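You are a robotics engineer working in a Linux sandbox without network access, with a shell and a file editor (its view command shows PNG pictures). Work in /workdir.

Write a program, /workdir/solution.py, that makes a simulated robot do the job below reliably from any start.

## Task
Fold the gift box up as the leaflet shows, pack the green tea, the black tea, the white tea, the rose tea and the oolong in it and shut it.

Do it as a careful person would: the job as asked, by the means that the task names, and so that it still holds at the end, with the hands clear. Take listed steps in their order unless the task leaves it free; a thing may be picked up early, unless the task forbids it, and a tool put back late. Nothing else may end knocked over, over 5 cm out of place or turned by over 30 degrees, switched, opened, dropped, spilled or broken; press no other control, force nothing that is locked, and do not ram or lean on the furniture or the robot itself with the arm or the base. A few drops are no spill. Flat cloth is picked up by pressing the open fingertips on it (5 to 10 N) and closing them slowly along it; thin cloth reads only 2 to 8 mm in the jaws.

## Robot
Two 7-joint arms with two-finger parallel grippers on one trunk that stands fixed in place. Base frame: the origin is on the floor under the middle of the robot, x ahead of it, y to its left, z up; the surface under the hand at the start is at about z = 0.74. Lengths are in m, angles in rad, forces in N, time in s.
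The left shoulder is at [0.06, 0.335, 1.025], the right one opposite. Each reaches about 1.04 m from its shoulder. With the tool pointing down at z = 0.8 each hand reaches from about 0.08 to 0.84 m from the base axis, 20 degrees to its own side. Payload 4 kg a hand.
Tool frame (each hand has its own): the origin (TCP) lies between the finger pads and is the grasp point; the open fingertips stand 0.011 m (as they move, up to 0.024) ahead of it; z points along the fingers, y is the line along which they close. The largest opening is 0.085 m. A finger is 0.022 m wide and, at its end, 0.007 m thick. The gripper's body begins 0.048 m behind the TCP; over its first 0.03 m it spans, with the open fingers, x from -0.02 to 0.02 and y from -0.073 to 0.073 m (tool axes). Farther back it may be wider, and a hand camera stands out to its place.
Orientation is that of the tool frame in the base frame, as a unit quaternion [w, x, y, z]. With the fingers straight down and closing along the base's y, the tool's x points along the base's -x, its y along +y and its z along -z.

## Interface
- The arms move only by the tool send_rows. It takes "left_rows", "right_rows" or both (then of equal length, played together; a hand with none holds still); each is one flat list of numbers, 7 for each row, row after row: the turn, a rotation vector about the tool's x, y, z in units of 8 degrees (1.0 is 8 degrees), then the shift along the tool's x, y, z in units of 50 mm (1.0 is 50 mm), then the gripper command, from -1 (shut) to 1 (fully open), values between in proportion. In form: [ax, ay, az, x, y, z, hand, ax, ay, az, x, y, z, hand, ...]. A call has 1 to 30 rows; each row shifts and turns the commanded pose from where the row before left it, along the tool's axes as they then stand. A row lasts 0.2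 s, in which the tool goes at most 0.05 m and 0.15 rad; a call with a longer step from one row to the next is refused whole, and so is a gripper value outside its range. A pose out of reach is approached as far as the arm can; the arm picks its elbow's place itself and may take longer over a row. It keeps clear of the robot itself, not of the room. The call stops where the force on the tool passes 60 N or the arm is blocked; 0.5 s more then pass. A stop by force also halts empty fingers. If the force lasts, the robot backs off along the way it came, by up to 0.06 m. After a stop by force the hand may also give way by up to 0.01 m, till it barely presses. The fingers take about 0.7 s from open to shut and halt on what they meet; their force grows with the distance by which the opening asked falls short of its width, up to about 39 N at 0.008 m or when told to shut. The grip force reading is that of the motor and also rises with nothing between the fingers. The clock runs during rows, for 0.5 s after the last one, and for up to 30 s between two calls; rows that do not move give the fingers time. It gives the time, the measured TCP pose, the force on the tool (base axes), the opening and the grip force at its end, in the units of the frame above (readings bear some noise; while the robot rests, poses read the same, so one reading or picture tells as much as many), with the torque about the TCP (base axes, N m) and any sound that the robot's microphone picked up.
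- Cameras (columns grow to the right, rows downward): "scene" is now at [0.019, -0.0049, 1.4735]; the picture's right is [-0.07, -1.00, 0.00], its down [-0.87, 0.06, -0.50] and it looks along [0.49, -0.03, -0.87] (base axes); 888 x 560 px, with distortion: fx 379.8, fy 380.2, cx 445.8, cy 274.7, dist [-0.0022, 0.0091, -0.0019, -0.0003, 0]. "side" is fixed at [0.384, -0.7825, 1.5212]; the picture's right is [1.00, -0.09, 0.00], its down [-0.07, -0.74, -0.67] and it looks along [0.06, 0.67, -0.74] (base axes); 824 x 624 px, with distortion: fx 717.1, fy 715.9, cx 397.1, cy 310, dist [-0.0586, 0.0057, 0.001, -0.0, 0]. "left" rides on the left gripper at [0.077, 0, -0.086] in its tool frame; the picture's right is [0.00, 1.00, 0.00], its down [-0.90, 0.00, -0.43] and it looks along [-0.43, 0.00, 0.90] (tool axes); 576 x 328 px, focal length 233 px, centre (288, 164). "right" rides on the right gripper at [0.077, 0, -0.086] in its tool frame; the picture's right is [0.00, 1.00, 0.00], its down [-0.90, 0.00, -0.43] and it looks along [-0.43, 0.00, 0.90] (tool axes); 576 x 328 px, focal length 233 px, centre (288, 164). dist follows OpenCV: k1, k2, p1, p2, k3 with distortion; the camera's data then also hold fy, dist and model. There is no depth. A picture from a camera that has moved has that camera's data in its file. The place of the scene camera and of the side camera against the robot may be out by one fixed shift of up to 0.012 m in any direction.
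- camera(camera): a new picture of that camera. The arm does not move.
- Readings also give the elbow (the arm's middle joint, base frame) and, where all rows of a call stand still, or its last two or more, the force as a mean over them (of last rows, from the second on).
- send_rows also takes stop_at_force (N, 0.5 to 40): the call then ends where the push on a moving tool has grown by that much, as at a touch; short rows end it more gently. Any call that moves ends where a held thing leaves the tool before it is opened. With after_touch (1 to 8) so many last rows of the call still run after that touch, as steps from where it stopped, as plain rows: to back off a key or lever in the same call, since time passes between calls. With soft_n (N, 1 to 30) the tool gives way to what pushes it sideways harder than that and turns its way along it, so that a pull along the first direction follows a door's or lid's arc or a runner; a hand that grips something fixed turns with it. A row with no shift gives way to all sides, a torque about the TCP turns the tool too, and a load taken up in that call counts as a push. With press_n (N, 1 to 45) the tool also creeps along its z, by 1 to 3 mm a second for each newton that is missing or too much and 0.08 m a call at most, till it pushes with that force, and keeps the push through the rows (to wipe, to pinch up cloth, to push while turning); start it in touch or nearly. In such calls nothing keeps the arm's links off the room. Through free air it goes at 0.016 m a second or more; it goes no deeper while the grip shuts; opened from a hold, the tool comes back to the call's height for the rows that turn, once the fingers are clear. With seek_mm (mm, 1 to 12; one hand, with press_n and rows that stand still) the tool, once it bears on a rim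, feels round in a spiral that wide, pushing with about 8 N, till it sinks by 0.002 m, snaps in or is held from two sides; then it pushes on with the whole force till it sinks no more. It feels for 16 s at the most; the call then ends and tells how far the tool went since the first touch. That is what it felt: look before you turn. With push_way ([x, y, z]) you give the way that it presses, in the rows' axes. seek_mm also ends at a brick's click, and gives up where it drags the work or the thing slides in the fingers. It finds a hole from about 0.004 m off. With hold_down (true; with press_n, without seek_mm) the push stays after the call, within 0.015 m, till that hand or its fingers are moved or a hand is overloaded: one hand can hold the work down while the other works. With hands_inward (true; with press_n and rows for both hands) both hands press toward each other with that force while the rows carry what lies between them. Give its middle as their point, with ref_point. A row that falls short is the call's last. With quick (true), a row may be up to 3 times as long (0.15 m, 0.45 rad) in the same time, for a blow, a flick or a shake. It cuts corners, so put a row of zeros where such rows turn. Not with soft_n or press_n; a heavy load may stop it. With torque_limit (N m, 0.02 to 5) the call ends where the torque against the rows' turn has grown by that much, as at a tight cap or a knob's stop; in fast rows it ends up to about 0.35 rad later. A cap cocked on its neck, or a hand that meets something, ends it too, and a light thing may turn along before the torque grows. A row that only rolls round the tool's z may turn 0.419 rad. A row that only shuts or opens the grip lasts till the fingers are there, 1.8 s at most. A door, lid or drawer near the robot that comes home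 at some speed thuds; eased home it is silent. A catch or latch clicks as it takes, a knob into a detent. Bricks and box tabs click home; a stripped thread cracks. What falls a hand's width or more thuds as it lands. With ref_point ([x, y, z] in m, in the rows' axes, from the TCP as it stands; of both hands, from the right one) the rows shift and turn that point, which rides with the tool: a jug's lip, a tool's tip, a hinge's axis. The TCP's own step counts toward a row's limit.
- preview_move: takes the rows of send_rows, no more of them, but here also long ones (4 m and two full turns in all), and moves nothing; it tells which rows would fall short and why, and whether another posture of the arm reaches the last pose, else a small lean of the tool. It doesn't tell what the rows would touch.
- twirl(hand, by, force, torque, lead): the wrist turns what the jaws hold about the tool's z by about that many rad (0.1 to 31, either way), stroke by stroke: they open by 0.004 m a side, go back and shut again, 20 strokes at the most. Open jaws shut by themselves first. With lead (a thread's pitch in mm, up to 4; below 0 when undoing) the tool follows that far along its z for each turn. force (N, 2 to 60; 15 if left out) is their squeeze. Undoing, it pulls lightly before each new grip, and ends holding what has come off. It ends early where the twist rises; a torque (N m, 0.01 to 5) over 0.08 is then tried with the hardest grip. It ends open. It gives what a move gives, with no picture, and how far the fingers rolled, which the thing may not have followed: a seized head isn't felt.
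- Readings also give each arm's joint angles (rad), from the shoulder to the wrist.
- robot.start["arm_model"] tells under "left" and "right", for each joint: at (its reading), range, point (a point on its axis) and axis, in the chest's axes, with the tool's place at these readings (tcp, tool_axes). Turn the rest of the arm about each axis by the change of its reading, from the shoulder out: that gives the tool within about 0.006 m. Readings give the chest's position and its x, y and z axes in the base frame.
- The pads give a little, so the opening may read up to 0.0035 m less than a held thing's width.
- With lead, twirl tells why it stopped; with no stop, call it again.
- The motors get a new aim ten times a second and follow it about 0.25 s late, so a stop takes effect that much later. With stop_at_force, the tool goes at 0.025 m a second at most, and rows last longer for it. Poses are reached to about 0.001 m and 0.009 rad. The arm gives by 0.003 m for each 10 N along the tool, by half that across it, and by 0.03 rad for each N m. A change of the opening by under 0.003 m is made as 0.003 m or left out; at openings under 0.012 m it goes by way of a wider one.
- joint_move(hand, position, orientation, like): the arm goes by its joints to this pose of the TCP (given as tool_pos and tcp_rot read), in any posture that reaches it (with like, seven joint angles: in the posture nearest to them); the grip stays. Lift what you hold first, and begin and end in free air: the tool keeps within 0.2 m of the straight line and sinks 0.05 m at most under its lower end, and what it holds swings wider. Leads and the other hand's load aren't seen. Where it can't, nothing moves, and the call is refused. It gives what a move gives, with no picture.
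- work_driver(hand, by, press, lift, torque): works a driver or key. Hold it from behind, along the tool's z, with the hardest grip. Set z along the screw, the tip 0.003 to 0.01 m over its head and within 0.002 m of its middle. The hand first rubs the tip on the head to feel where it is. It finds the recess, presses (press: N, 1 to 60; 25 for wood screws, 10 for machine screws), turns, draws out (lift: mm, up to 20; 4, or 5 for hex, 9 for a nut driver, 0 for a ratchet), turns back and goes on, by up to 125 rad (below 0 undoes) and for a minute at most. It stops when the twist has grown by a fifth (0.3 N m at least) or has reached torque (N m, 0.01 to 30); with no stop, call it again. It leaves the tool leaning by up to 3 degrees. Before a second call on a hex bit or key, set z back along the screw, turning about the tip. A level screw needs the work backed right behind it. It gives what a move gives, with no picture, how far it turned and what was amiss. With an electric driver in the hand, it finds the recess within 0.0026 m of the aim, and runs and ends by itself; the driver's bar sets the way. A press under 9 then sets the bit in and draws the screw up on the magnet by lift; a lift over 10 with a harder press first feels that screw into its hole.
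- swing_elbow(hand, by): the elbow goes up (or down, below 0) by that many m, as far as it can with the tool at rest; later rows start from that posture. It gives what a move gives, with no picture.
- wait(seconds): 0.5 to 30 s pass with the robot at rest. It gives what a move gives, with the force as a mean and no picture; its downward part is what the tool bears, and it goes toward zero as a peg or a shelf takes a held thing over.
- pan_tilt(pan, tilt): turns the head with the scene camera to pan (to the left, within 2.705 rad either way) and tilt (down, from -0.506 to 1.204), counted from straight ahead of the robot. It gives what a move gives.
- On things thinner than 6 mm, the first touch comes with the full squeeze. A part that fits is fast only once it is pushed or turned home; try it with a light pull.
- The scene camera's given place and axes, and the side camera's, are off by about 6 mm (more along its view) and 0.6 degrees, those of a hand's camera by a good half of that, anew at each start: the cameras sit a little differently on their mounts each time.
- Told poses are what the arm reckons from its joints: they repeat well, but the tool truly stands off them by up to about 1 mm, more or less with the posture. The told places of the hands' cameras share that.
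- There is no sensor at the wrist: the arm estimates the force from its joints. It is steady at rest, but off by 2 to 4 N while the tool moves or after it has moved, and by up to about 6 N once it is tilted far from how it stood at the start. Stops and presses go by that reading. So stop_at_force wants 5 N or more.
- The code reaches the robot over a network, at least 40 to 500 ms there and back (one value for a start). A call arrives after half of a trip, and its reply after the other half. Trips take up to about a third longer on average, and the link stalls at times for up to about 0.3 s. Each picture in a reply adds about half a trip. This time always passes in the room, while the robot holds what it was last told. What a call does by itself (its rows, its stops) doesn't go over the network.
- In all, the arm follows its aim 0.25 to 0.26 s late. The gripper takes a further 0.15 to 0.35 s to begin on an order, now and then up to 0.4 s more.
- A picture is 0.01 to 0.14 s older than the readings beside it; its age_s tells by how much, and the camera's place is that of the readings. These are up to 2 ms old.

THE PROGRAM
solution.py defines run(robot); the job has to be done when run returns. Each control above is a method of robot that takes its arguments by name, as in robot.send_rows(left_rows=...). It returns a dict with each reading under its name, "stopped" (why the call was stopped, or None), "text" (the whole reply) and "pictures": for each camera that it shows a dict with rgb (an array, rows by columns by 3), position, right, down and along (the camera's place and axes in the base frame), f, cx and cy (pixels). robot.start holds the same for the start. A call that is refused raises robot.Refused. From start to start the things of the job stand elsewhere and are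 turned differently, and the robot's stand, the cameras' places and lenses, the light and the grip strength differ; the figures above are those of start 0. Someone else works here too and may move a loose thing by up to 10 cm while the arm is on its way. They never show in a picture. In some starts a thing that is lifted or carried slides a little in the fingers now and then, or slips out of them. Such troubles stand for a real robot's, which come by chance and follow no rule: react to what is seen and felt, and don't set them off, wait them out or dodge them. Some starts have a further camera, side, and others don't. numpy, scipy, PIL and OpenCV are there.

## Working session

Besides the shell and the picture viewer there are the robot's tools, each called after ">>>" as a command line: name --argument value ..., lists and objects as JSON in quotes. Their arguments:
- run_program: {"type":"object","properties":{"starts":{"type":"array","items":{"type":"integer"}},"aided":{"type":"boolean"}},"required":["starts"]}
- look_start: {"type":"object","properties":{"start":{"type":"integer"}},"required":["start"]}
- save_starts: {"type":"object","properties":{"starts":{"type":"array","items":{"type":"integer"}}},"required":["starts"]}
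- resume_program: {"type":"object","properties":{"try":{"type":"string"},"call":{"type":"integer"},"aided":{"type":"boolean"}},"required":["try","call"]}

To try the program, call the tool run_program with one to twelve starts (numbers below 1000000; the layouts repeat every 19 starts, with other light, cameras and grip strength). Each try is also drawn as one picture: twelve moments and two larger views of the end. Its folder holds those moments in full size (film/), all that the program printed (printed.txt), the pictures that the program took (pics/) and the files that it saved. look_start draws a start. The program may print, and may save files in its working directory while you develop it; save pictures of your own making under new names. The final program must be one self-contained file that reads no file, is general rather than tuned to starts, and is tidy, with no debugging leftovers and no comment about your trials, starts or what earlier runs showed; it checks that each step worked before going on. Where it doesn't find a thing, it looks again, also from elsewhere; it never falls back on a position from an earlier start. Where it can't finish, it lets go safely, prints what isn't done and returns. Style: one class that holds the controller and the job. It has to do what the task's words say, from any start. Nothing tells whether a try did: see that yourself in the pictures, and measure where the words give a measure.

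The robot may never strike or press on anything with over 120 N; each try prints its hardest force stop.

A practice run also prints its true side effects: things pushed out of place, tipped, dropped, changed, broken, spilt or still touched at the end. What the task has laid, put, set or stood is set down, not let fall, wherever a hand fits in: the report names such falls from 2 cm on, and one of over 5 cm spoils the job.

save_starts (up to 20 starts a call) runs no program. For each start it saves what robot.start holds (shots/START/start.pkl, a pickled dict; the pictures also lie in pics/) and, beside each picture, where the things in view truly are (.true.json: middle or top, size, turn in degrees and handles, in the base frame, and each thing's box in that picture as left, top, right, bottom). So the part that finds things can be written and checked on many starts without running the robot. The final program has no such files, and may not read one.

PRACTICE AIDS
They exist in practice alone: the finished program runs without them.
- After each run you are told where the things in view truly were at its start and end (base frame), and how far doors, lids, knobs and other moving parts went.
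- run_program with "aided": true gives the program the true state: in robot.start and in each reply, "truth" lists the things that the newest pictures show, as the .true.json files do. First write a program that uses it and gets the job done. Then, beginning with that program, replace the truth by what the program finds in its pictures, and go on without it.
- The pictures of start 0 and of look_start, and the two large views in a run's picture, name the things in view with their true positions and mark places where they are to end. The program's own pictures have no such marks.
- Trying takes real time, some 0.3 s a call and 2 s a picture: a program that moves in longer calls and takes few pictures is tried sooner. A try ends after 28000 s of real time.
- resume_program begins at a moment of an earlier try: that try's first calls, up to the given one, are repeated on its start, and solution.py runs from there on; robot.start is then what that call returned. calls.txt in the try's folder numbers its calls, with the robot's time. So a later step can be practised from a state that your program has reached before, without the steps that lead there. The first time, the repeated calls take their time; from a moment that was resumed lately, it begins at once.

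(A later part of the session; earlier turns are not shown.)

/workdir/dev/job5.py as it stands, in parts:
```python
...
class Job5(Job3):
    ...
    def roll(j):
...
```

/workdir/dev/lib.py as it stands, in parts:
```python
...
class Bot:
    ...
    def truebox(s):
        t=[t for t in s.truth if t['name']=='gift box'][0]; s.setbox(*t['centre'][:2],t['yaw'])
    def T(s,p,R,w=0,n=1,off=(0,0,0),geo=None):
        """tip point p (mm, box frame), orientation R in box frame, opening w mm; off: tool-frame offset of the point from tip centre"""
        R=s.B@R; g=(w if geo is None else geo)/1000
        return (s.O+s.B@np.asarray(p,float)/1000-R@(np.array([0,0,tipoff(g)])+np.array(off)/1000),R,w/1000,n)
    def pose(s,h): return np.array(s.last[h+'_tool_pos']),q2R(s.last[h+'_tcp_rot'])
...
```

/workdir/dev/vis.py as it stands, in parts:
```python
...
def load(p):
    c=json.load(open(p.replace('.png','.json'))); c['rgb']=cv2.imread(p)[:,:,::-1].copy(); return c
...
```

View /tmp/m.png

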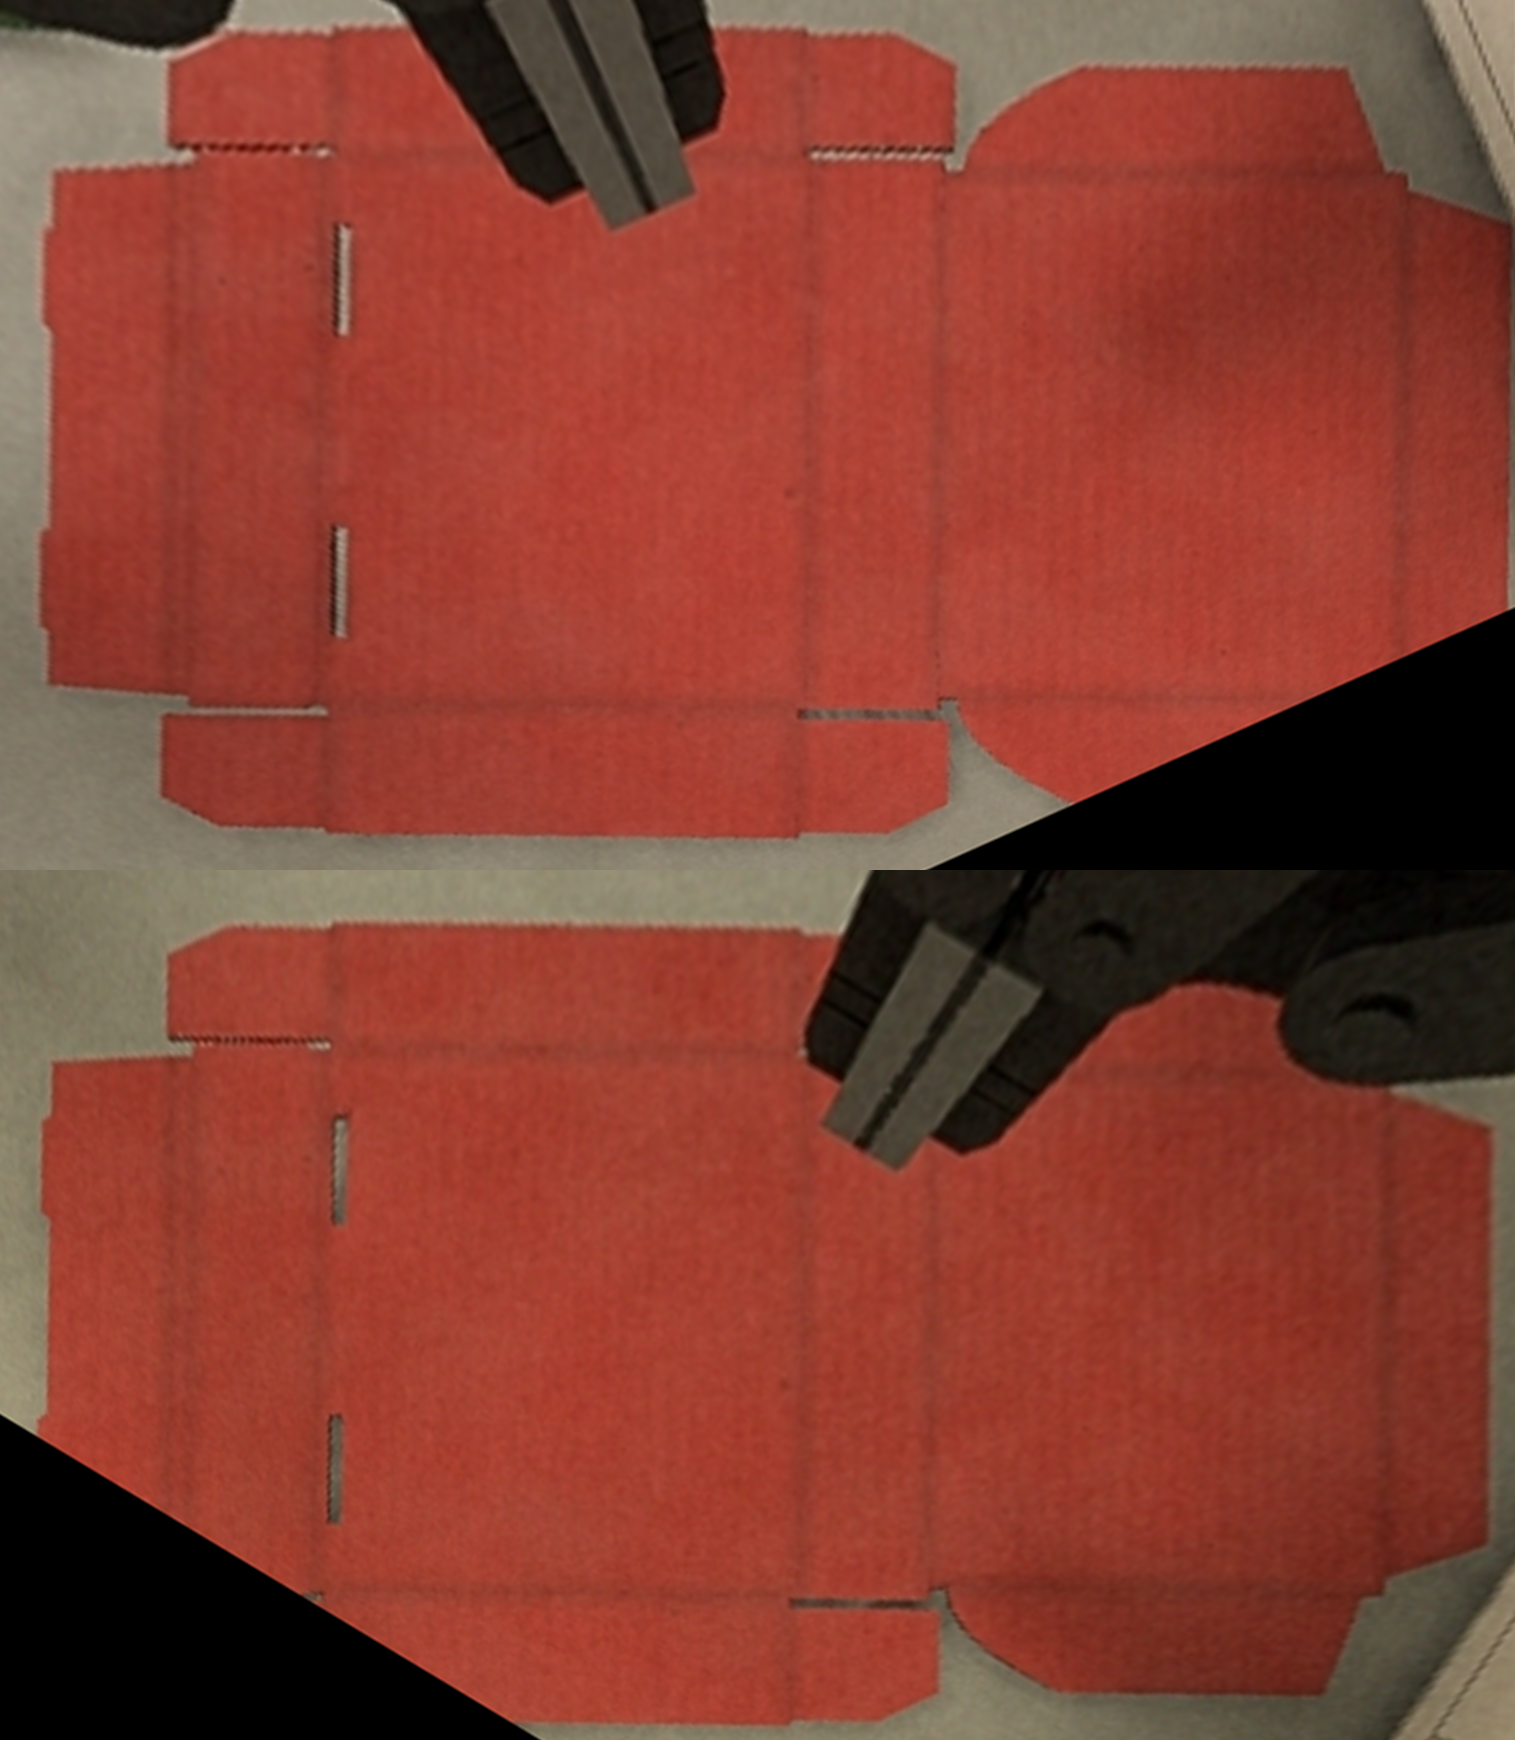

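```bash
mkdir -p /workdir/v && cd /workdir/v
cat > proto.py <<'E'
import numpy as np, cv2, pickle, time
from scipy.spatial.transform import Rotation
np.set_printoptions(precision=2,suppress=True,linewidth=200)
TABLE=740.; HALF=1.4
def mirror(pts): return pts+[(u,-v) for u,v in pts[::-1]]
def flip(pts,g): return [(u,g*v) for u,v in pts]
# name, parent, outline; the closing edge of the outline (last -> first point) is the crease
PANELS=[('floor',None,mirror([(-81.5,91.5),(81.5,91.5)])),
 ('front wall','floor',mirror([(-81.5,91),(-124.5,91)])),
 ('wall top','front wall',mirror([(-124.5,87),(-131.2,87)])),
 ('inner wall','wall top',mirror([(-131.2,87),(-171,85)])),
 ('back wall','floor',mirror([(81.5,91),(124.5,91)])),
 ('lid','back wall',mirror([(124.5,86.6),(278,86.6)])),
 ('flap','lid',mirror([(278,82),(311,70)]))]
for n,g in (('left',1),('right',-1)):
    PANELS+=[(n+' side','floor',flip([(-78.3,91.5),(-78.3,134.5),(78.3,134.5),(78.3,91.5)],g)),
     (n+' front ear',n+' side',flip([(-78.3,94),(-133,94),(-133,123),(-113,133),(-78.3,133)],g)),
     (n+' back ear',n+' side',flip([(78.3,94),(128,94),(128,123),(108,133),(78.3,133)],g)),
     (n+' wing','lid',flip([(131,86.6),(134,97),(140,105.5),(152,114),(170,121),(257,121),(268,86.6)],g))]
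NAMES=[p[0] for p in PANELS]
def rv(v): return Rotation.from_rotvec(v).as_matrix()
def samples(step=5):
    P=[];N=[];I=[];E=[]
    for i,(n,par,o) in enumerate(PANELS):
        o=np.array(o,float); c=o.mean(0)
        for k,(a,b) in enumerate(zip(o,np.roll(o,-1,0))):
            L=np.linalg.norm(b-a); nn=np.array([b[1]-a[1],a[0]-b[0]])/L; nn*=np.sign(nn@(a-c)); m=max(1,int(L/step))
            for t in (np.arange(m)+.5)/m: P.append([*(a+t*(b-a)),HALF]); N.append([*nn,0]); I.append(i); E.append(k)
    return np.array(P),np.array(N),np.array(I),np.array(E)
def project(c,P,fix=None):
    A=np.array([c['right'],c['down'],c['along']]); q=(P-np.array(c['position'])*1000)@A.T
    if fix is not None: q=(q+fix[3:6])@rv(np.radians(fix[:3])).T
    x,y=q[...,0]/q[...,2],q[...,1]/q[...,2]
    if 'dist' in c:
        k1,k2,p1,p2,k3=c['dist']; r=x*x+y*y; g=1+k1*r+k2*r*r+k3*r**3
        x,y=x*g+2*p1*x*y+p2*(r+2*x*x),y*g+p1*(r+2*y*y)+2*p2*x*y
    return np.stack([c['f']*x+c['cx'],c.get('fy',c['f'])*y+c['cy']],-1)
def world(pose,P):
    return P@rv([0,0,np.radians(pose[2])]).T+[pose[0],pose[1],TABLE]
def pick(im,q):
    q=q.astype(np.float32); sh=q.shape[:-1]; q=q.reshape(len(q),-1,2)
    return cv2.remap(im,q[...,0],q[...,1],cv2.INTER_LINEAR,borderValue=np.nan).reshape(sh)
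E
cat > t1.py <<'E'
from proto import *
P,N,I,E=samples()
polys=[np.array(p[2],np.float32) for p in PANELS]
free=np.array([all(cv2.pointPolygonTest(o,tuple((p+n*6)[:2].tolist()),False)<0 for o in polys) for p,n in zip(P,N)])
tab=(P[:,0]<-170)&(abs(P[:,1])>28)&(abs(P[:,1])<72)
k=free&~tab; P,N,I,E=P[k]+[0,0,HALF],N[k],I[k],E[k]
def fit(views,pose,iters=(8,5,3,2,2,2)):
    cams=['scene','left','right']; x=np.r_[pose,np.zeros(18)]
    sig=np.r_[1e3,1e3,1e3,[.6]*3,8,8,12,([.35]*3+[3.5]*3)*2]; x0=x.copy()
    def pr(x,v,Q): k=3+6*cams.index(v['cam']); return project(v['pic'],world(x[:3],Q),x[k:k+6])
    for rng in iters:
        Js=[];rs=[];out=[]
        for v in views:
            q=pr(x,v,P); t=pr(x,v,P+np.cross([0,0,1],N))-q; n=np.c_[t[:,1],-t[:,0]]; n/=np.linalg.norm(n,axis=1)[:,None]
            d=((pr(x,v,P+N)-q)*n).sum(1); n*=np.sign(d)[:,None]; sc=abs(d)
            s=np.arange(-rng-2,rng+2.1,.5); Q=q[:,None]+s[:,None]*n[:,None]
            pf=pick(v['lin'],Q); nf=pick(v['red'],Q); g=np.nan_to_num(pf[:,:-4]-pf[:,4:]); j=g.argmax(1); r=np.arange(len(j))
            jj=np.clip(j,2,g.shape[1]-3); w=np.stack([np.maximum(g[r,jj+o]-.5*g[r,jj],0) for o in range(-2,3)],1)+1e-9
            off=s[2:-2][jj]+(w@np.arange(-2,3))/w.sum(1)*.5
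            ok=(j==jj)&(nf[r,jj-2]>.25)&(nf[r,jj-2]-nf[r,jj+6]>.2)&np.isfinite(pf).all(1)
            J=np.stack([((pr(x+1e-3*e,v,P)-q)*n).sum(1)/1e-3 for e in np.eye(len(x))],1)
            Js.append(J[ok]); rs.append(off[ok]); out.append((ok,off,sc))
        J=np.vstack(Js); r=np.concatenate(rs); dx=np.zeros(len(x))
        for _ in range(5):
            w=1/(1+((r-J@dx)/(rng/5))**2)**2/1.0
            dx=np.linalg.solve(J.T@(J*w[:,None])+np.diag(sig**-2),J.T@(w*r)-(x-x0)/sig**2)
        x+=dx
    return x,out
res={}
for s in (17,8,13,2,12):
    d=pickle.load(open(f'../runs/065_start{s}/data.pkl','rb')); t=[t for t in d[0]['truth'] if t['name']=='gift box'][0]
    for v in d:
        f=v['pic']['rgb'].astype(np.float32); v['lin']=f[...,0]-f[...,1]; v['red']=v['lin']/(f[...,0]+f[...,1]+10)
    vs=[v for v in d[:-1] if v['tag'].startswith(('park','survey'))]
    tp=np.array([t['centre'][0]*1000,t['centre'][1]*1000,t['yaw']+90]); t0=time.time()
    x,out=fit(vs,tp); print(s,x[:3]-tp,x[3:].reshape(3,6).tolist().__repr__()[:0],[(int(o[0].sum()),round(float(np.median(o[1][o[0]])),2),round(float(1.48*np.median(abs(o[1][o[0]]))),2)) for o in out],round(time.time()-t0,2)); print(x[3:].reshape(3,6))
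    for ok,off,sc in out[1:]:
        for i,e,o,m in zip(I[ok],E[ok],off[ok],sc[ok]): res.setdefault((NAMES[i].replace('left','').replace('right',''),e),[]).append(o/m)
for k,v in sorted(res.items()): print(k,len(v),round(float(np.median(v)),2),end='; ')
E
python3 t1.py
```

```text
17 [-0.02 -0.01 -0.35]  [(268, -0.02, 0.15), (170, -0.06, 0.49), (217, -0.02, 0.38), (163, -0.01, 0.38), (200, 0.04, 0.18)] 0.05
[[ 0.13  0.45  0.   -1.09  8.78  1.69]
 [ 0.16 -0.35  0.02 -2.22  1.3  -2.37]
 [-0.17  0.15 -0.18  1.06 -1.64 -1.39]]
8 [ 0.44  0.86 -0.45]  [(258, -0.01, 0.18), (149, -0.0, 0.24), (230, 0.01, 0.43), (169, 0.05, 0.31), (238, -0.01, 0.45)] 0.05
[[ 0.26 -0.12  0.01 -5.98  8.66 -3.54]
 [ 0.11  0.05 -0.05  2.06 -3.63  5.1 ]
 [ 0.07 -0.14 -0.03 -3.48  1.19 -2.78]]
13 [ 2.09 -0.92 -0.42]  [(264, 0.0, 0.11), (157, -0.46, 0.74), (189, 0.04, 0.52), (169, -0.02, 0.18), (208, 0.06, 0.57)] 0.05
[[ 0.5  -0.25 -0.14  3.43 -5.69 -6.15]
 [ 0.16 -0.16  0.1  -1.73 -3.33 -0.29]
 [ 0.15 -0.03  0.09 -3.74  2.17 -8.76]]
2 [ 1.68 -0.52 -0.04]  [(270, -0.0, 0.15), (168, 0.0, 0.27), (255, 0.09, 0.48), (154, -0.07, 0.37), (253, -0.01, 0.53)] 0.05
[[ 0.66  0.44  0.11  4.12  9.63 -9.21]
 [-0.22 -0.36 -0.24  2.75  2.11 -4.14]
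 [-0.39  0.01  0.07 -4.69  1.19  7.16]]
12 [ 1.88 -0.42 -0.27]  [(268, -0.01, 0.16), (149, -0.07, 0.3), (251, 0.07, 0.45), (172, 0.01, 0.39), (251, 0.02, 0.54)] 0.05
[[ 0.27 -0.34 -0.04  1.45  6.13 -0.27]
 [-0.27 -0.43 -0.05  1.24 -3.18  4.55]
 [-0.08  0.26  0.04  0.56  3.12 -0.26]]
(' back ear', np.int64(0)) 36 -0.88; (' back ear', np.int64(1)) 152 -0.07; (' back ear', np.int64(2)) 150 -0.6; (' back ear', np.int64(3)) 176 -0.7; (' front ear', np.int64(0)) 30 -1.12; (' front ear', np.int64(1)) 95 1.79; (' front ear', np.int64(2)) 90 0.44; (' front ear', np.int64(3)) 176 -0.43; (' side', np.int64(1)) 1077 -0.06; (' wing', np.int64(0)) 36 0.94; (' wing', np.int64(1)) 75 -0.16; (' wing', np.int64(2)) 75 -0.79; (' wing', np.int64(3)) 106 0.06; (' wing', np.int64(4)) 555 0.37; (' wing', np.int64(5)) 192 0.78; ('back wall', np.int64(1)) 34 -0.06; ('flap', np.int64(0)) 80 -0.28; ('flap', np.int64(1)) 308 0.09; ('flap', np.int64(2)) 83 -0.28; ('front wall', np.int64(1)) 9 1.75; ('inner wall', np.int64(0)) 64 1.47; ('inner wall', np.int64(1)) 116 2.24; ('inner wall', np.int64(2)) 70 1.56; ('lid', np.int64(0)) 39 0.73; ('lid', np.int64(1)) 24 -1.14; ('lid', np.int64(2)) 42 0.71; ('wall top', np.int64(0)) 11 1.32; ('wall top', np.int64(2)) 11 1.31; 
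```

```bash
cd /workdir/v && cat > t2.py <<'E'
from proto import *
import sys
# half outline as free vertices
V=np.array([(-171,0),(-171,30),(-174,34),(-174,66),(-171,70),(-171,85),(-131.2,88),(-124.5,88),
 (-133,94),(-133,123),(-113,133),(-78.3,133),(-78.3,134.5),(78.3,134.5),(78.3,133),(108,133),(128,123),(128,94),
 (131,86.6),(134,97),(140,105.5),(152,114),(170,121),(257,121),(268,86.6),(278,86.6),(278,82),(311,70),(311,0)],float)
EDG=[(0,1),(2,3),(4,5),(5,6),(8,9),(9,10),(10,11),(12,13),(14,15),(15,16),(16,17),(18,19),(19,20),(20,21),(21,22),(22,23),(23,24),(24,25),(26,27),(27,28)]
S=[]
for a,b in EDG:
    L=np.linalg.norm(V[a]-V[b]); m=max(2,int(L/3))
    for t in (np.arange(m)+.5)/m:
        if min(t,1-t)*L>1.5 and not (a in(16,18) and (V[a]+t*(V[b]-V[a]))[1]<99):
            for g in (1,-1): S.append((a,b,t,g))
S=np.array(S); A,B,T,G=S[:,0].astype(int),S[:,1].astype(int),S[:,2],S[:,3]
def pts(V):
    p=V[A]+T[:,None]*(V[B]-V[A]); d=V[B]-V[A]; n=np.c_[-d[:,1],d[:,0]]; n/=np.linalg.norm(n,axis=1)[:,None]
    p[:,1]*=G; n[:,1]*=G; return np.c_[p,0*T+2.8],np.c_[n,0*T]
data=[]
for s in (17,8,13,2,12):
    d=pickle.load(open(f'../runs/065_start{s}/data.pkl','rb')); t=[t for t in d[0]['truth'] if t['name']=='gift box'][0]
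    for v in d:
        f=v['pic']['rgb'].astype(np.float32); v['lin']=f[...,0]-f[...,1]; v['red']=v['lin']/(f[...,0]+f[...,1]+10)
    data.append((d[:-1],np.array([t['centre'][0]*1000,t['centre'][1]*1000,t['yaw']+90])))
K=24; cams=['scene','left','right']
x0=np.r_[np.concatenate([np.r_[tp,np.zeros(K-3)] for d,tp in data]),V.ravel()]; x=x0.copy()
fs=float(sys.argv[1])
sig=np.r_[np.tile(np.r_[.5,.5,.35,[.6]*3,8,8,12,fs,([.35]*3+[3.5]*3+[fs])*2],5),[2.]*V.size]
def pr(y,v,Q):
    k=3+7*cams.index(v['cam']); c=dict(v['pic']); c['fy']=c.get('fy',c['f'])*(1+y[k+6]/100); c['f']*=1+y[k+6]/100
    return project(c,world(y[:3],Q),y[k:k+6])
for rng in (12,8,5,3,2,2,2,2):
    Js=[];rs=[];out=[]; P,N=pts(x[5*K:].reshape(-1,2))
    for i,(d,tp) in enumerate(data):
      y=x[K*i:K*i+K]
      for v in d:
        if rng>4 and not v['tag'].startswith(('park','survey')): continue
        q=pr(y,v,P); t=pr(y,v,P+np.cross([0,0,1],N))-q; n=np.c_[t[:,1],-t[:,0]]; n/=np.linalg.norm(n,axis=1)[:,None]
        dd=((pr(y,v,P+N)-q)*n).sum(1); n*=np.sign(dd)[:,None]; sc=abs(dd)
        s=np.arange(-rng-2,rng+2.1,.5); Q=q[:,None]+s[:,None]*n[:,None]
        pf=pick(v['lin'],Q); nf=pick(v['red'],Q); g=np.nan_to_num(pf[:,:-4]-pf[:,4:]); j=g.argmax(1); r=np.arange(len(j))
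        jj=np.clip(j,2,g.shape[1]-3); w=np.stack([np.maximum(g[r,jj+o]-.5*g[r,jj],0) for o in range(-2,3)],1)+1e-9
        off=s[2:-2][jj]+(w@np.arange(-2,3))/w.sum(1)*.5
        ok=(j==jj)&(nf[r,jj-2]>.25)&(nf[r,jj-2]-nf[r,jj+6]>.2)&np.isfinite(pf).all(1)
        J=np.zeros((len(P),len(x))); J[:,K*i:K*i+K]=np.stack([((pr(y+1e-3*e,v,P)-q)*n).sum(1)/1e-3 for e in np.eye(K)],1)
        for idx,wt in ((A,1-T),(B,T)):
            J[r,5*K+2*idx]+=sc*wt*N[:,0]; J[r,5*K+2*idx+1]+=sc*wt*N[:,1]*G
        Js.append(J[ok]); rs.append(off[ok]); out.append((i,v['cam'],v['tag'],off[ok]))
    J=np.vstack(Js); r=np.concatenate(rs); dx=np.zeros(len(x))
    for _ in range(5):
        w=1/(1+((r-J@dx)/(rng/4))**2)**2
        dx=np.linalg.solve(J.T@(J*w[:,None])+np.diag(sig**-2),J.T@(w*r)-(x-x0)/sig**2)
    x+=dx
print((x-x0)[:5*K].reshape(5,K)); print(x[5*K:].reshape(-1,2).round(1).tolist())
for i in range(5): print([(len(o[3]),round(float(1.48*np.median(abs(o[3]))),2)) for o in out if o[0]==i and len(o[3])>10])
E
python3 t2.py 0.001; python3 t2.py 1
```

```text
[[ -0.53   0.33  -0.35   0.03   0.16   0.09   3.75   6.41   4.75  -0.     0.18  -0.52  -0.01  -0.37   0.91  -0.85   0.    -0.01  -0.1   -0.3    2.74  -0.85  -1.24  -0.  ]
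 [ -0.7    0.9   -0.5   -0.1   -0.21  -0.01  -4.65   2.77  -0.85  -0.     0.3    0.25  -0.07   1.19  -2.43   5.72  -0.     0.4   -0.36  -0.14  -1.98   2.93  -2.42  -0.  ]
 [  0.99  -1.01  -0.47   0.28  -0.03  -0.2    0.   -10.54  -3.84  -0.     0.14  -0.3    0.2   -1.14  -3.32   1.54  -0.     0.18  -0.3    0.04  -2.24   2.55  -7.83   0.  ]
 [  0.8    0.12  -0.17   0.37   0.29   0.03   7.1    4.43  -7.08   0.     0.02   0.14  -0.36  -0.58   3.11  -3.52   0.     0.09  -0.06  -0.16  -4.49   4.96   8.81   0.  ]
 [  0.78  -0.51  -0.39  -0.08  -0.36  -0.14   1.63  -0.27   1.68  -0.    -0.26  -0.14  -0.15  -0.32  -3.11   5.06  -0.     0.2   -0.11  -0.18   3.19   4.61   0.2    0.  ]]
[[-172.2, 0.0], [-172.2, 30.0], [-175.1, 34.0], [-175.2, 66.0], [-172.1, 70.0], [-172.1, 85.9], [-131.3, 88.7], [-124.5, 88.0], [-133.8, 94.0], [-133.7, 122.6], [-113.6, 132.6], [-78.3, 132.6], [-78.3, 134.5], [78.3, 134.6], [78.3, 132.7], [109.2, 132.6], [129.2, 122.7], [129.3, 94.0], [131.0, 86.6], [134.4, 96.6], [141.2, 104.7], [153.1, 113.3], [170.0, 122.0], [258.3, 122.1], [271.4, 88.7], [278.2, 87.4], [278.2, 82.5], [313.3, 70.3], [313.4, 0.0]]
[(453, 0.04), (271, 0.1), (362, 0.09), (87, 0.11), (93, 0.05), (72, 0.12), (268, 0.1), (352, 0.13), (121, 0.47)]
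[(427, 0.06), (241, 0.13), (369, 0.08), (79, 0.1), (131, 0.14), (273, 0.21), (379, 0.13), (121, 0.19)]
[(453, 0.05), (256, 0.13), (309, 0.08), (126, 0.07), (269, 0.09), (346, 0.08), (68, 0.14), (76, 0.1)]
[(454, 0.06), (273, 0.14), (421, 0.09), (22, 0.58), (145, 0.11), (252, 0.17), (412, 0.09), (133, 0.16), (136, 0.12)]
[(451, 0.05), (239, 0.08), (417, 0.1), (97, 0.19), (277, 0.09), (416, 0.09), (126, 0.46)]
[[ -0.56   0.42  -0.34   0.05   0.17   0.1    3.71   6.75   3.12  -0.16   0.2   -0.53  -0.01  -0.3    0.94  -0.6    0.13  -0.07   0.    -0.27   1.87  -1.05  -2.56  -0.44]
 [ -0.67   0.81  -0.43  -0.08  -0.19   0.05  -4.95   2.99  -1.78  -0.07   0.34   0.21  -0.02   1.36  -2.14   5.18  -0.17   0.43  -0.37  -0.08  -1.96   3.16  -2.77  -0.08]
 [  1.01  -1.01  -0.47   0.29  -0.03  -0.2    0.02 -10.37  -4.13   0.     0.15  -0.34   0.2   -0.83  -3.27   0.9   -0.2    0.2   -0.29   0.05  -2.38   2.62  -7.09   0.32]
 [  0.81   0.09  -0.18   0.35   0.3    0.02   6.98   4.27  -5.27   0.25   0.06   0.14  -0.36  -0.53   3.24  -1.72   0.67   0.11  -0.05  -0.17  -4.51   5.04   9.08   0.14]
 [  0.82  -0.6   -0.29  -0.06  -0.32  -0.05   0.9   -0.05  -0.18  -0.18  -0.2   -0.19  -0.07  -0.08  -2.7    4.28  -0.24   0.24  -0.15  -0.08   3.28   4.75   2.25   0.74]]
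[[-172.1, 0.0], [-172.1, 30.0], [-175.0, 34.0], [-175.1, 66.0], [-172.1, 70.0], [-171.9, 85.9], [-131.2, 88.7], [-124.5, 88.0], [-133.7, 94.0], [-133.6, 122.6], [-113.6, 132.6], [-78.3, 132.6], [-78.3, 134.5], [78.3, 134.5], [78.3, 132.7], [109.3, 132.6], [129.2, 122.6], [129.3, 94.0], [131.0, 86.6], [134.4, 96.6], [141.2, 104.7], [153.1, 113.3], [170.0, 122.0], [258.3, 122.0], [271.3, 88.7], [278.1, 87.4], [278.1, 82.4], [313.2, 70.3], [313.3, 0.0]]
[(453, 0.04), (271, 0.11), (363, 0.09), (87, 0.11), (93, 0.04), (72, 0.11), (268, 0.13), (353, 0.1), (120, 0.15)]
[(428, 0.05), (241, 0.15), (366, 0.1), (77, 0.1), (131, 0.15), (274, 0.23), (379, 0.16), (121, 0.15)]
[(453, 0.05), (257, 0.14), (307, 0.07), (126, 0.07), (269, 0.09), (346, 0.08), (66, 0.1), (76, 0.13)]
[(454, 0.07), (273, 0.09), (420, 0.09), (23, 1.51), (146, 0.06), (252, 0.14), (413, 0.09), (134, 0.16), (136, 0.12)]
[(452, 0.05), (238, 0.1), (417, 0.09), (96, 0.22), (277, 0.08), (417, 0.08), (128, 0.11)]
```

```bash
cd /workdir; cat > /tmp/a.py <<'E'
import json,numpy as np,glob,collections
np.set_printoptions(precision=1,suppress=True)
acc=collections.defaultdict(list)
for f in glob.glob('shots/*/pics/000_scene.true.json'):
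    t=json.load(open(f)); t=t['things'] if isinstance(t,dict) else t
    d={x['name']:x for x in t}; b=d['gift box']; a=np.radians(b['yaw']+90); R=np.array([[np.cos(a),-np.sin(a)],[np.sin(a),np.cos(a)]])
    for n,x in d.items():
        if 'pivot' in x: acc[n].append(np.r_[(np.array(x['pivot'][:2])-b['centre'][:2])@R,(np.array(x['centre'][:2])-b['centre'][:2])@R]*1000)
for n,v in acc.items(): print(n,len(v),np.mean(v,0))
E
python3 /tmp/a.py; cat runs/064_start12/printed.txt | cut -c1-260 | tail -22; ls runs/064_start12; head -5 runs/064_start12/calls.txt | cut -c1-200
```

```text
gift box right front ear 17 [ -78.3 -113.5 -105.5 -112.7]
gift box right side 19 [  -0.1  -91.4   -0.2 -113.1]
gift box right back ear 17 [  78.1 -113.8  102.4 -113.1]
gift box front wall 13 [ -81.5    0.3 -103.2    0.1]
gift box wall top 8 [-124.5    0.6 -128.1    0.5]
gift box inner wall 5 [-131.2    1.  -152.3    0.8]
gift box left back ear 17 [ 78.5 113.6 102.8 112.7]
gift box left side 18 [  0.3  91.4   0.4 113.2]
gift box back wall 14 [ 81.5  -0.2 103.3  -0.4]
gift box right lid wing 12 [ 201.2  -87.1  203.9 -103.4]
gift box lid 9 [124.5  -0.2 201.2  -0.3]
gift box lid flap 2 [278.   -1.1 294.8  -1.5]
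gift box left lid wing 8 [201.8  86.1 204.4 102.6]
gift box left front ear 12 [ -78.1  114.  -105.1  113. ]
LOOK 3 [ 0.421 -0.036  0.74 ] box[0,0,1]-88 rs=89 rfe=90 ls=89 wt=88 rbe=92 iw=91 fw=89 lbe=92 rlw=86
ready |l [-92.0,8.2,16.9] F[1.8,-1.5,1.6] w0 |r [201.4,-14.1,119.7] F[1.3,-1.3,0.0] w66 box[1,0,1]-88 lf=59 fw=89 wt=88 iw=91 l=6 D=41 rfe=90 rlw=86 llw=88 ls=89
up |l [-92.1,8.6,16.6] F[2.3,-1.2,1.5] w0 |r [62.9,-14.2,172.3] F[2.0,-1.0,0.8] w66 box[1,0,1]-88 lf=59 fw=89 wt=88 iw=91 l=11 D=78 rfe=90 rlw=86 llw=88 ls=89
over |l [-92.4,8.5,16.6] F[1.5,-1.5,1.4] w0 |r [-26.7,-13.7,149.4] F[2.4,-1.4,1.2] w66 box[0,-1,1]-88 lf=59 fw=89 wt=88 iw=91 rfe=90 l=35 D=91 rlw=86 ls=89 llw=88
down |l [-92.1,8.6,16.7] F[1.7,-1.5,1.4] w0 |r [-60.5,-13.8,109.9] F[2.4,-2.1,1.1] w58 box[0,-1,1]-89 lf=59 fw=89 wt=88 iw=91 rfe=90 l=60 D=90 rlw=87 ls=89 llw=88
stop off |l [-109.8,140.6,49.3] F[1.5,-1.0,1.8] w0 |r [-60.3,-13.9,110.1] F[2.4,-1.8,1.0] w58 box[0,-1,1]-89 lf=59 wt=88 l=59 D=90 iw=91 fw=89 rlw=87 rfe=90 llw=88 ls=89
down |l [105.3,150.3,69.8] F[1.5,-0.5,-0.5] w0 |r [-68.3,-14.1,94.2] F[1.6,-1.5,1.6] w58 box[0,-1,1]-89 lf=59 wt=88 l=67 D=91 iw=91 fw=89 rfe=90 rlw=87 lbe=92 llw=88
LOOK 10 [ 0.421 -0.036  0.74 ] box[0,-1,1]-89 lf=59 wt=88 l=67 D=91 iw=91 fw=89 rfe=90 rlw=87 lbe=92 llw=88 rs=89
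backstop |l [94.4,-9.7,26.7] F[3.1,-2.4,2.0] w0 |r [-68.4,-14.1,94.1] F[1.8,-1.6,1.6] w58 box[0,-1,1]-89 lf=59 bw=91 lbe=92 wt=88 rbe=92 l=67 D=91 iw=91 fw=89 rfe=90 rlw=87
near |l [93.9,-9.3,26.3] F[2.1,-1.6,2.0] w0 |r [-62.6,-14.2,81.4] F[1.5,-1.1,0.9] w42 box[-1,-1,1]-88 bw=91 lf=59 wt=88 lbe=92 rbe=92 l=72 D=90 iw=91 fw=89 rfe=90 rlw=87
LOOK 13 [ 0.421 -0.036  0.74 ] box[-1,-1,1]-88 bw=91 lf=59 wt=88 lbe=92 rbe=92 l=72 D=90 iw=91 fw=89 rfe=90 rlw=87
folded |l [92.9,-7.9,26.2] F[7.8,-1.5,1.9] w0 |r [-53.0,-13.7,75.0] F[-3.1,-1.3,3.0] w31 box[-2,0,1]-88 bw=90 lf=107 wt=88 lbe=92 iw=91 fw=89 l=74 D=90 rbe=92 rfe=90 rlw=87
in |l [92.6,-7.7,26.2] F[7.6,-1.4,2.1] w0 |r [-55.9,-13.7,57.2] F[-3.9,-1.7,6.6] w31 box[-2,0,1]-88 bw=90 lf=109 wt=88 iw=91 fw=89 lbe=92 rfe=90 l=82 D=90 rbe=92 rlw=87
phi 7 |l [92.4,-8.5,26.2] F[4.8,-1.0,1.9] w0 |r [-58.2,-14.6,54.4] F[-2.8,-2.0,3.9] w32 box[-3,-1,1]-88 bw=89 lf=98 wt=88 iw=91 fw=89 lbe=92 rfe=90 l=83 D=89 rbe=92 rlw=87
phi 5 |l [92.7,-9.4,26.3] F[3.1,-0.5,2.0] w0 |r [-59.2,-14.6,51.8] F[-0.1,-0.4,3.2] w31 box[-3,-1,1]-88 bw=88 wt=88 lf=91 iw=91 fw=89 lbe=92 l=87 D=88 rfe=90 rbe=92 rlw=87
phi 3 |l [93.2,-9.6,26.4] F[1.4,-0.1,1.5] w0 |r [-60.3,-14.2,49.4] F[2.1,-1.2,2.2] w31 box[-4,-1,1]-88 bw=87 wt=88 lf=88 iw=91 fw=89 lbe=90 l=90 D=87 rfe=90 rbe=90 rlw=87
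phi 1 |l [93.5,-9.8,26.3] F[1.4,-0.5,1.7] w0 |r [-61.1,-13.9,48.1] F[0.3,-1.7,2.4] w30 box[-4,-1,1]-88 bw=87 wt=88 lf=87 iw=91 fw=89 lbe=89 l=92 D=87 rfe=90 rbe=89 rlw=87
phi -1 |l [93.4,-9.7,26.4] F[0.9,-0.8,2.1] w0 |r [-61.1,-14.1,46.0] F[1.0,-1.2,1.4] w31 box[-4,-1,1]-88 bw=87 wt=88 lf=85 iw=91 fw=89 l=94 D=87 lbe=90 rfe=90 rbe=90 rlw=87
off |l [93.5,-9.8,26.3] F[1.1,-0.9,1.9] w0 |r [-60.3,-14.2,108.8] F[1.0,-0.7,0.4] w31 box[-4,-1,1]-88 bw=87 lbe=90 rbe=89 l=95 D=87 wt=88 iw=91 lf=85 fw=89 rfe=90 llw=88
LOOK 24 [ 0.421 -0.036  0.74 ] box[-4,-1,1]-88 wt=88 iw=91 l=95 D=87 lf=85 fw=89 lbe=90 bw=87 rlw=87 rs=89 llw=88
LOOK 26 [ 0.421 -0.036  0.74 ] box[-4,-1,1]-88 wt=88 iw=91 l=95 D=87 lf=85 fw=89 lbe=90 bw=87 rlw=87 rs=89 llw=88
LOOK 27 [ 0.421 -0.036  0.74 ] box[-4,-1,1]-88 wt=88 iw=91 l=95 D=87 lf=85 fw=89 lbe=90 bw=87 rlw=87 rs=89 llw=88
calls.txt
film
film.png
pics
printed.txt
solution.py
1 0.1 s camera
2 1.9 s send_rows
3 1.9 s camera
4 4.1 s send_rows
5 5.3 s send_rows
```

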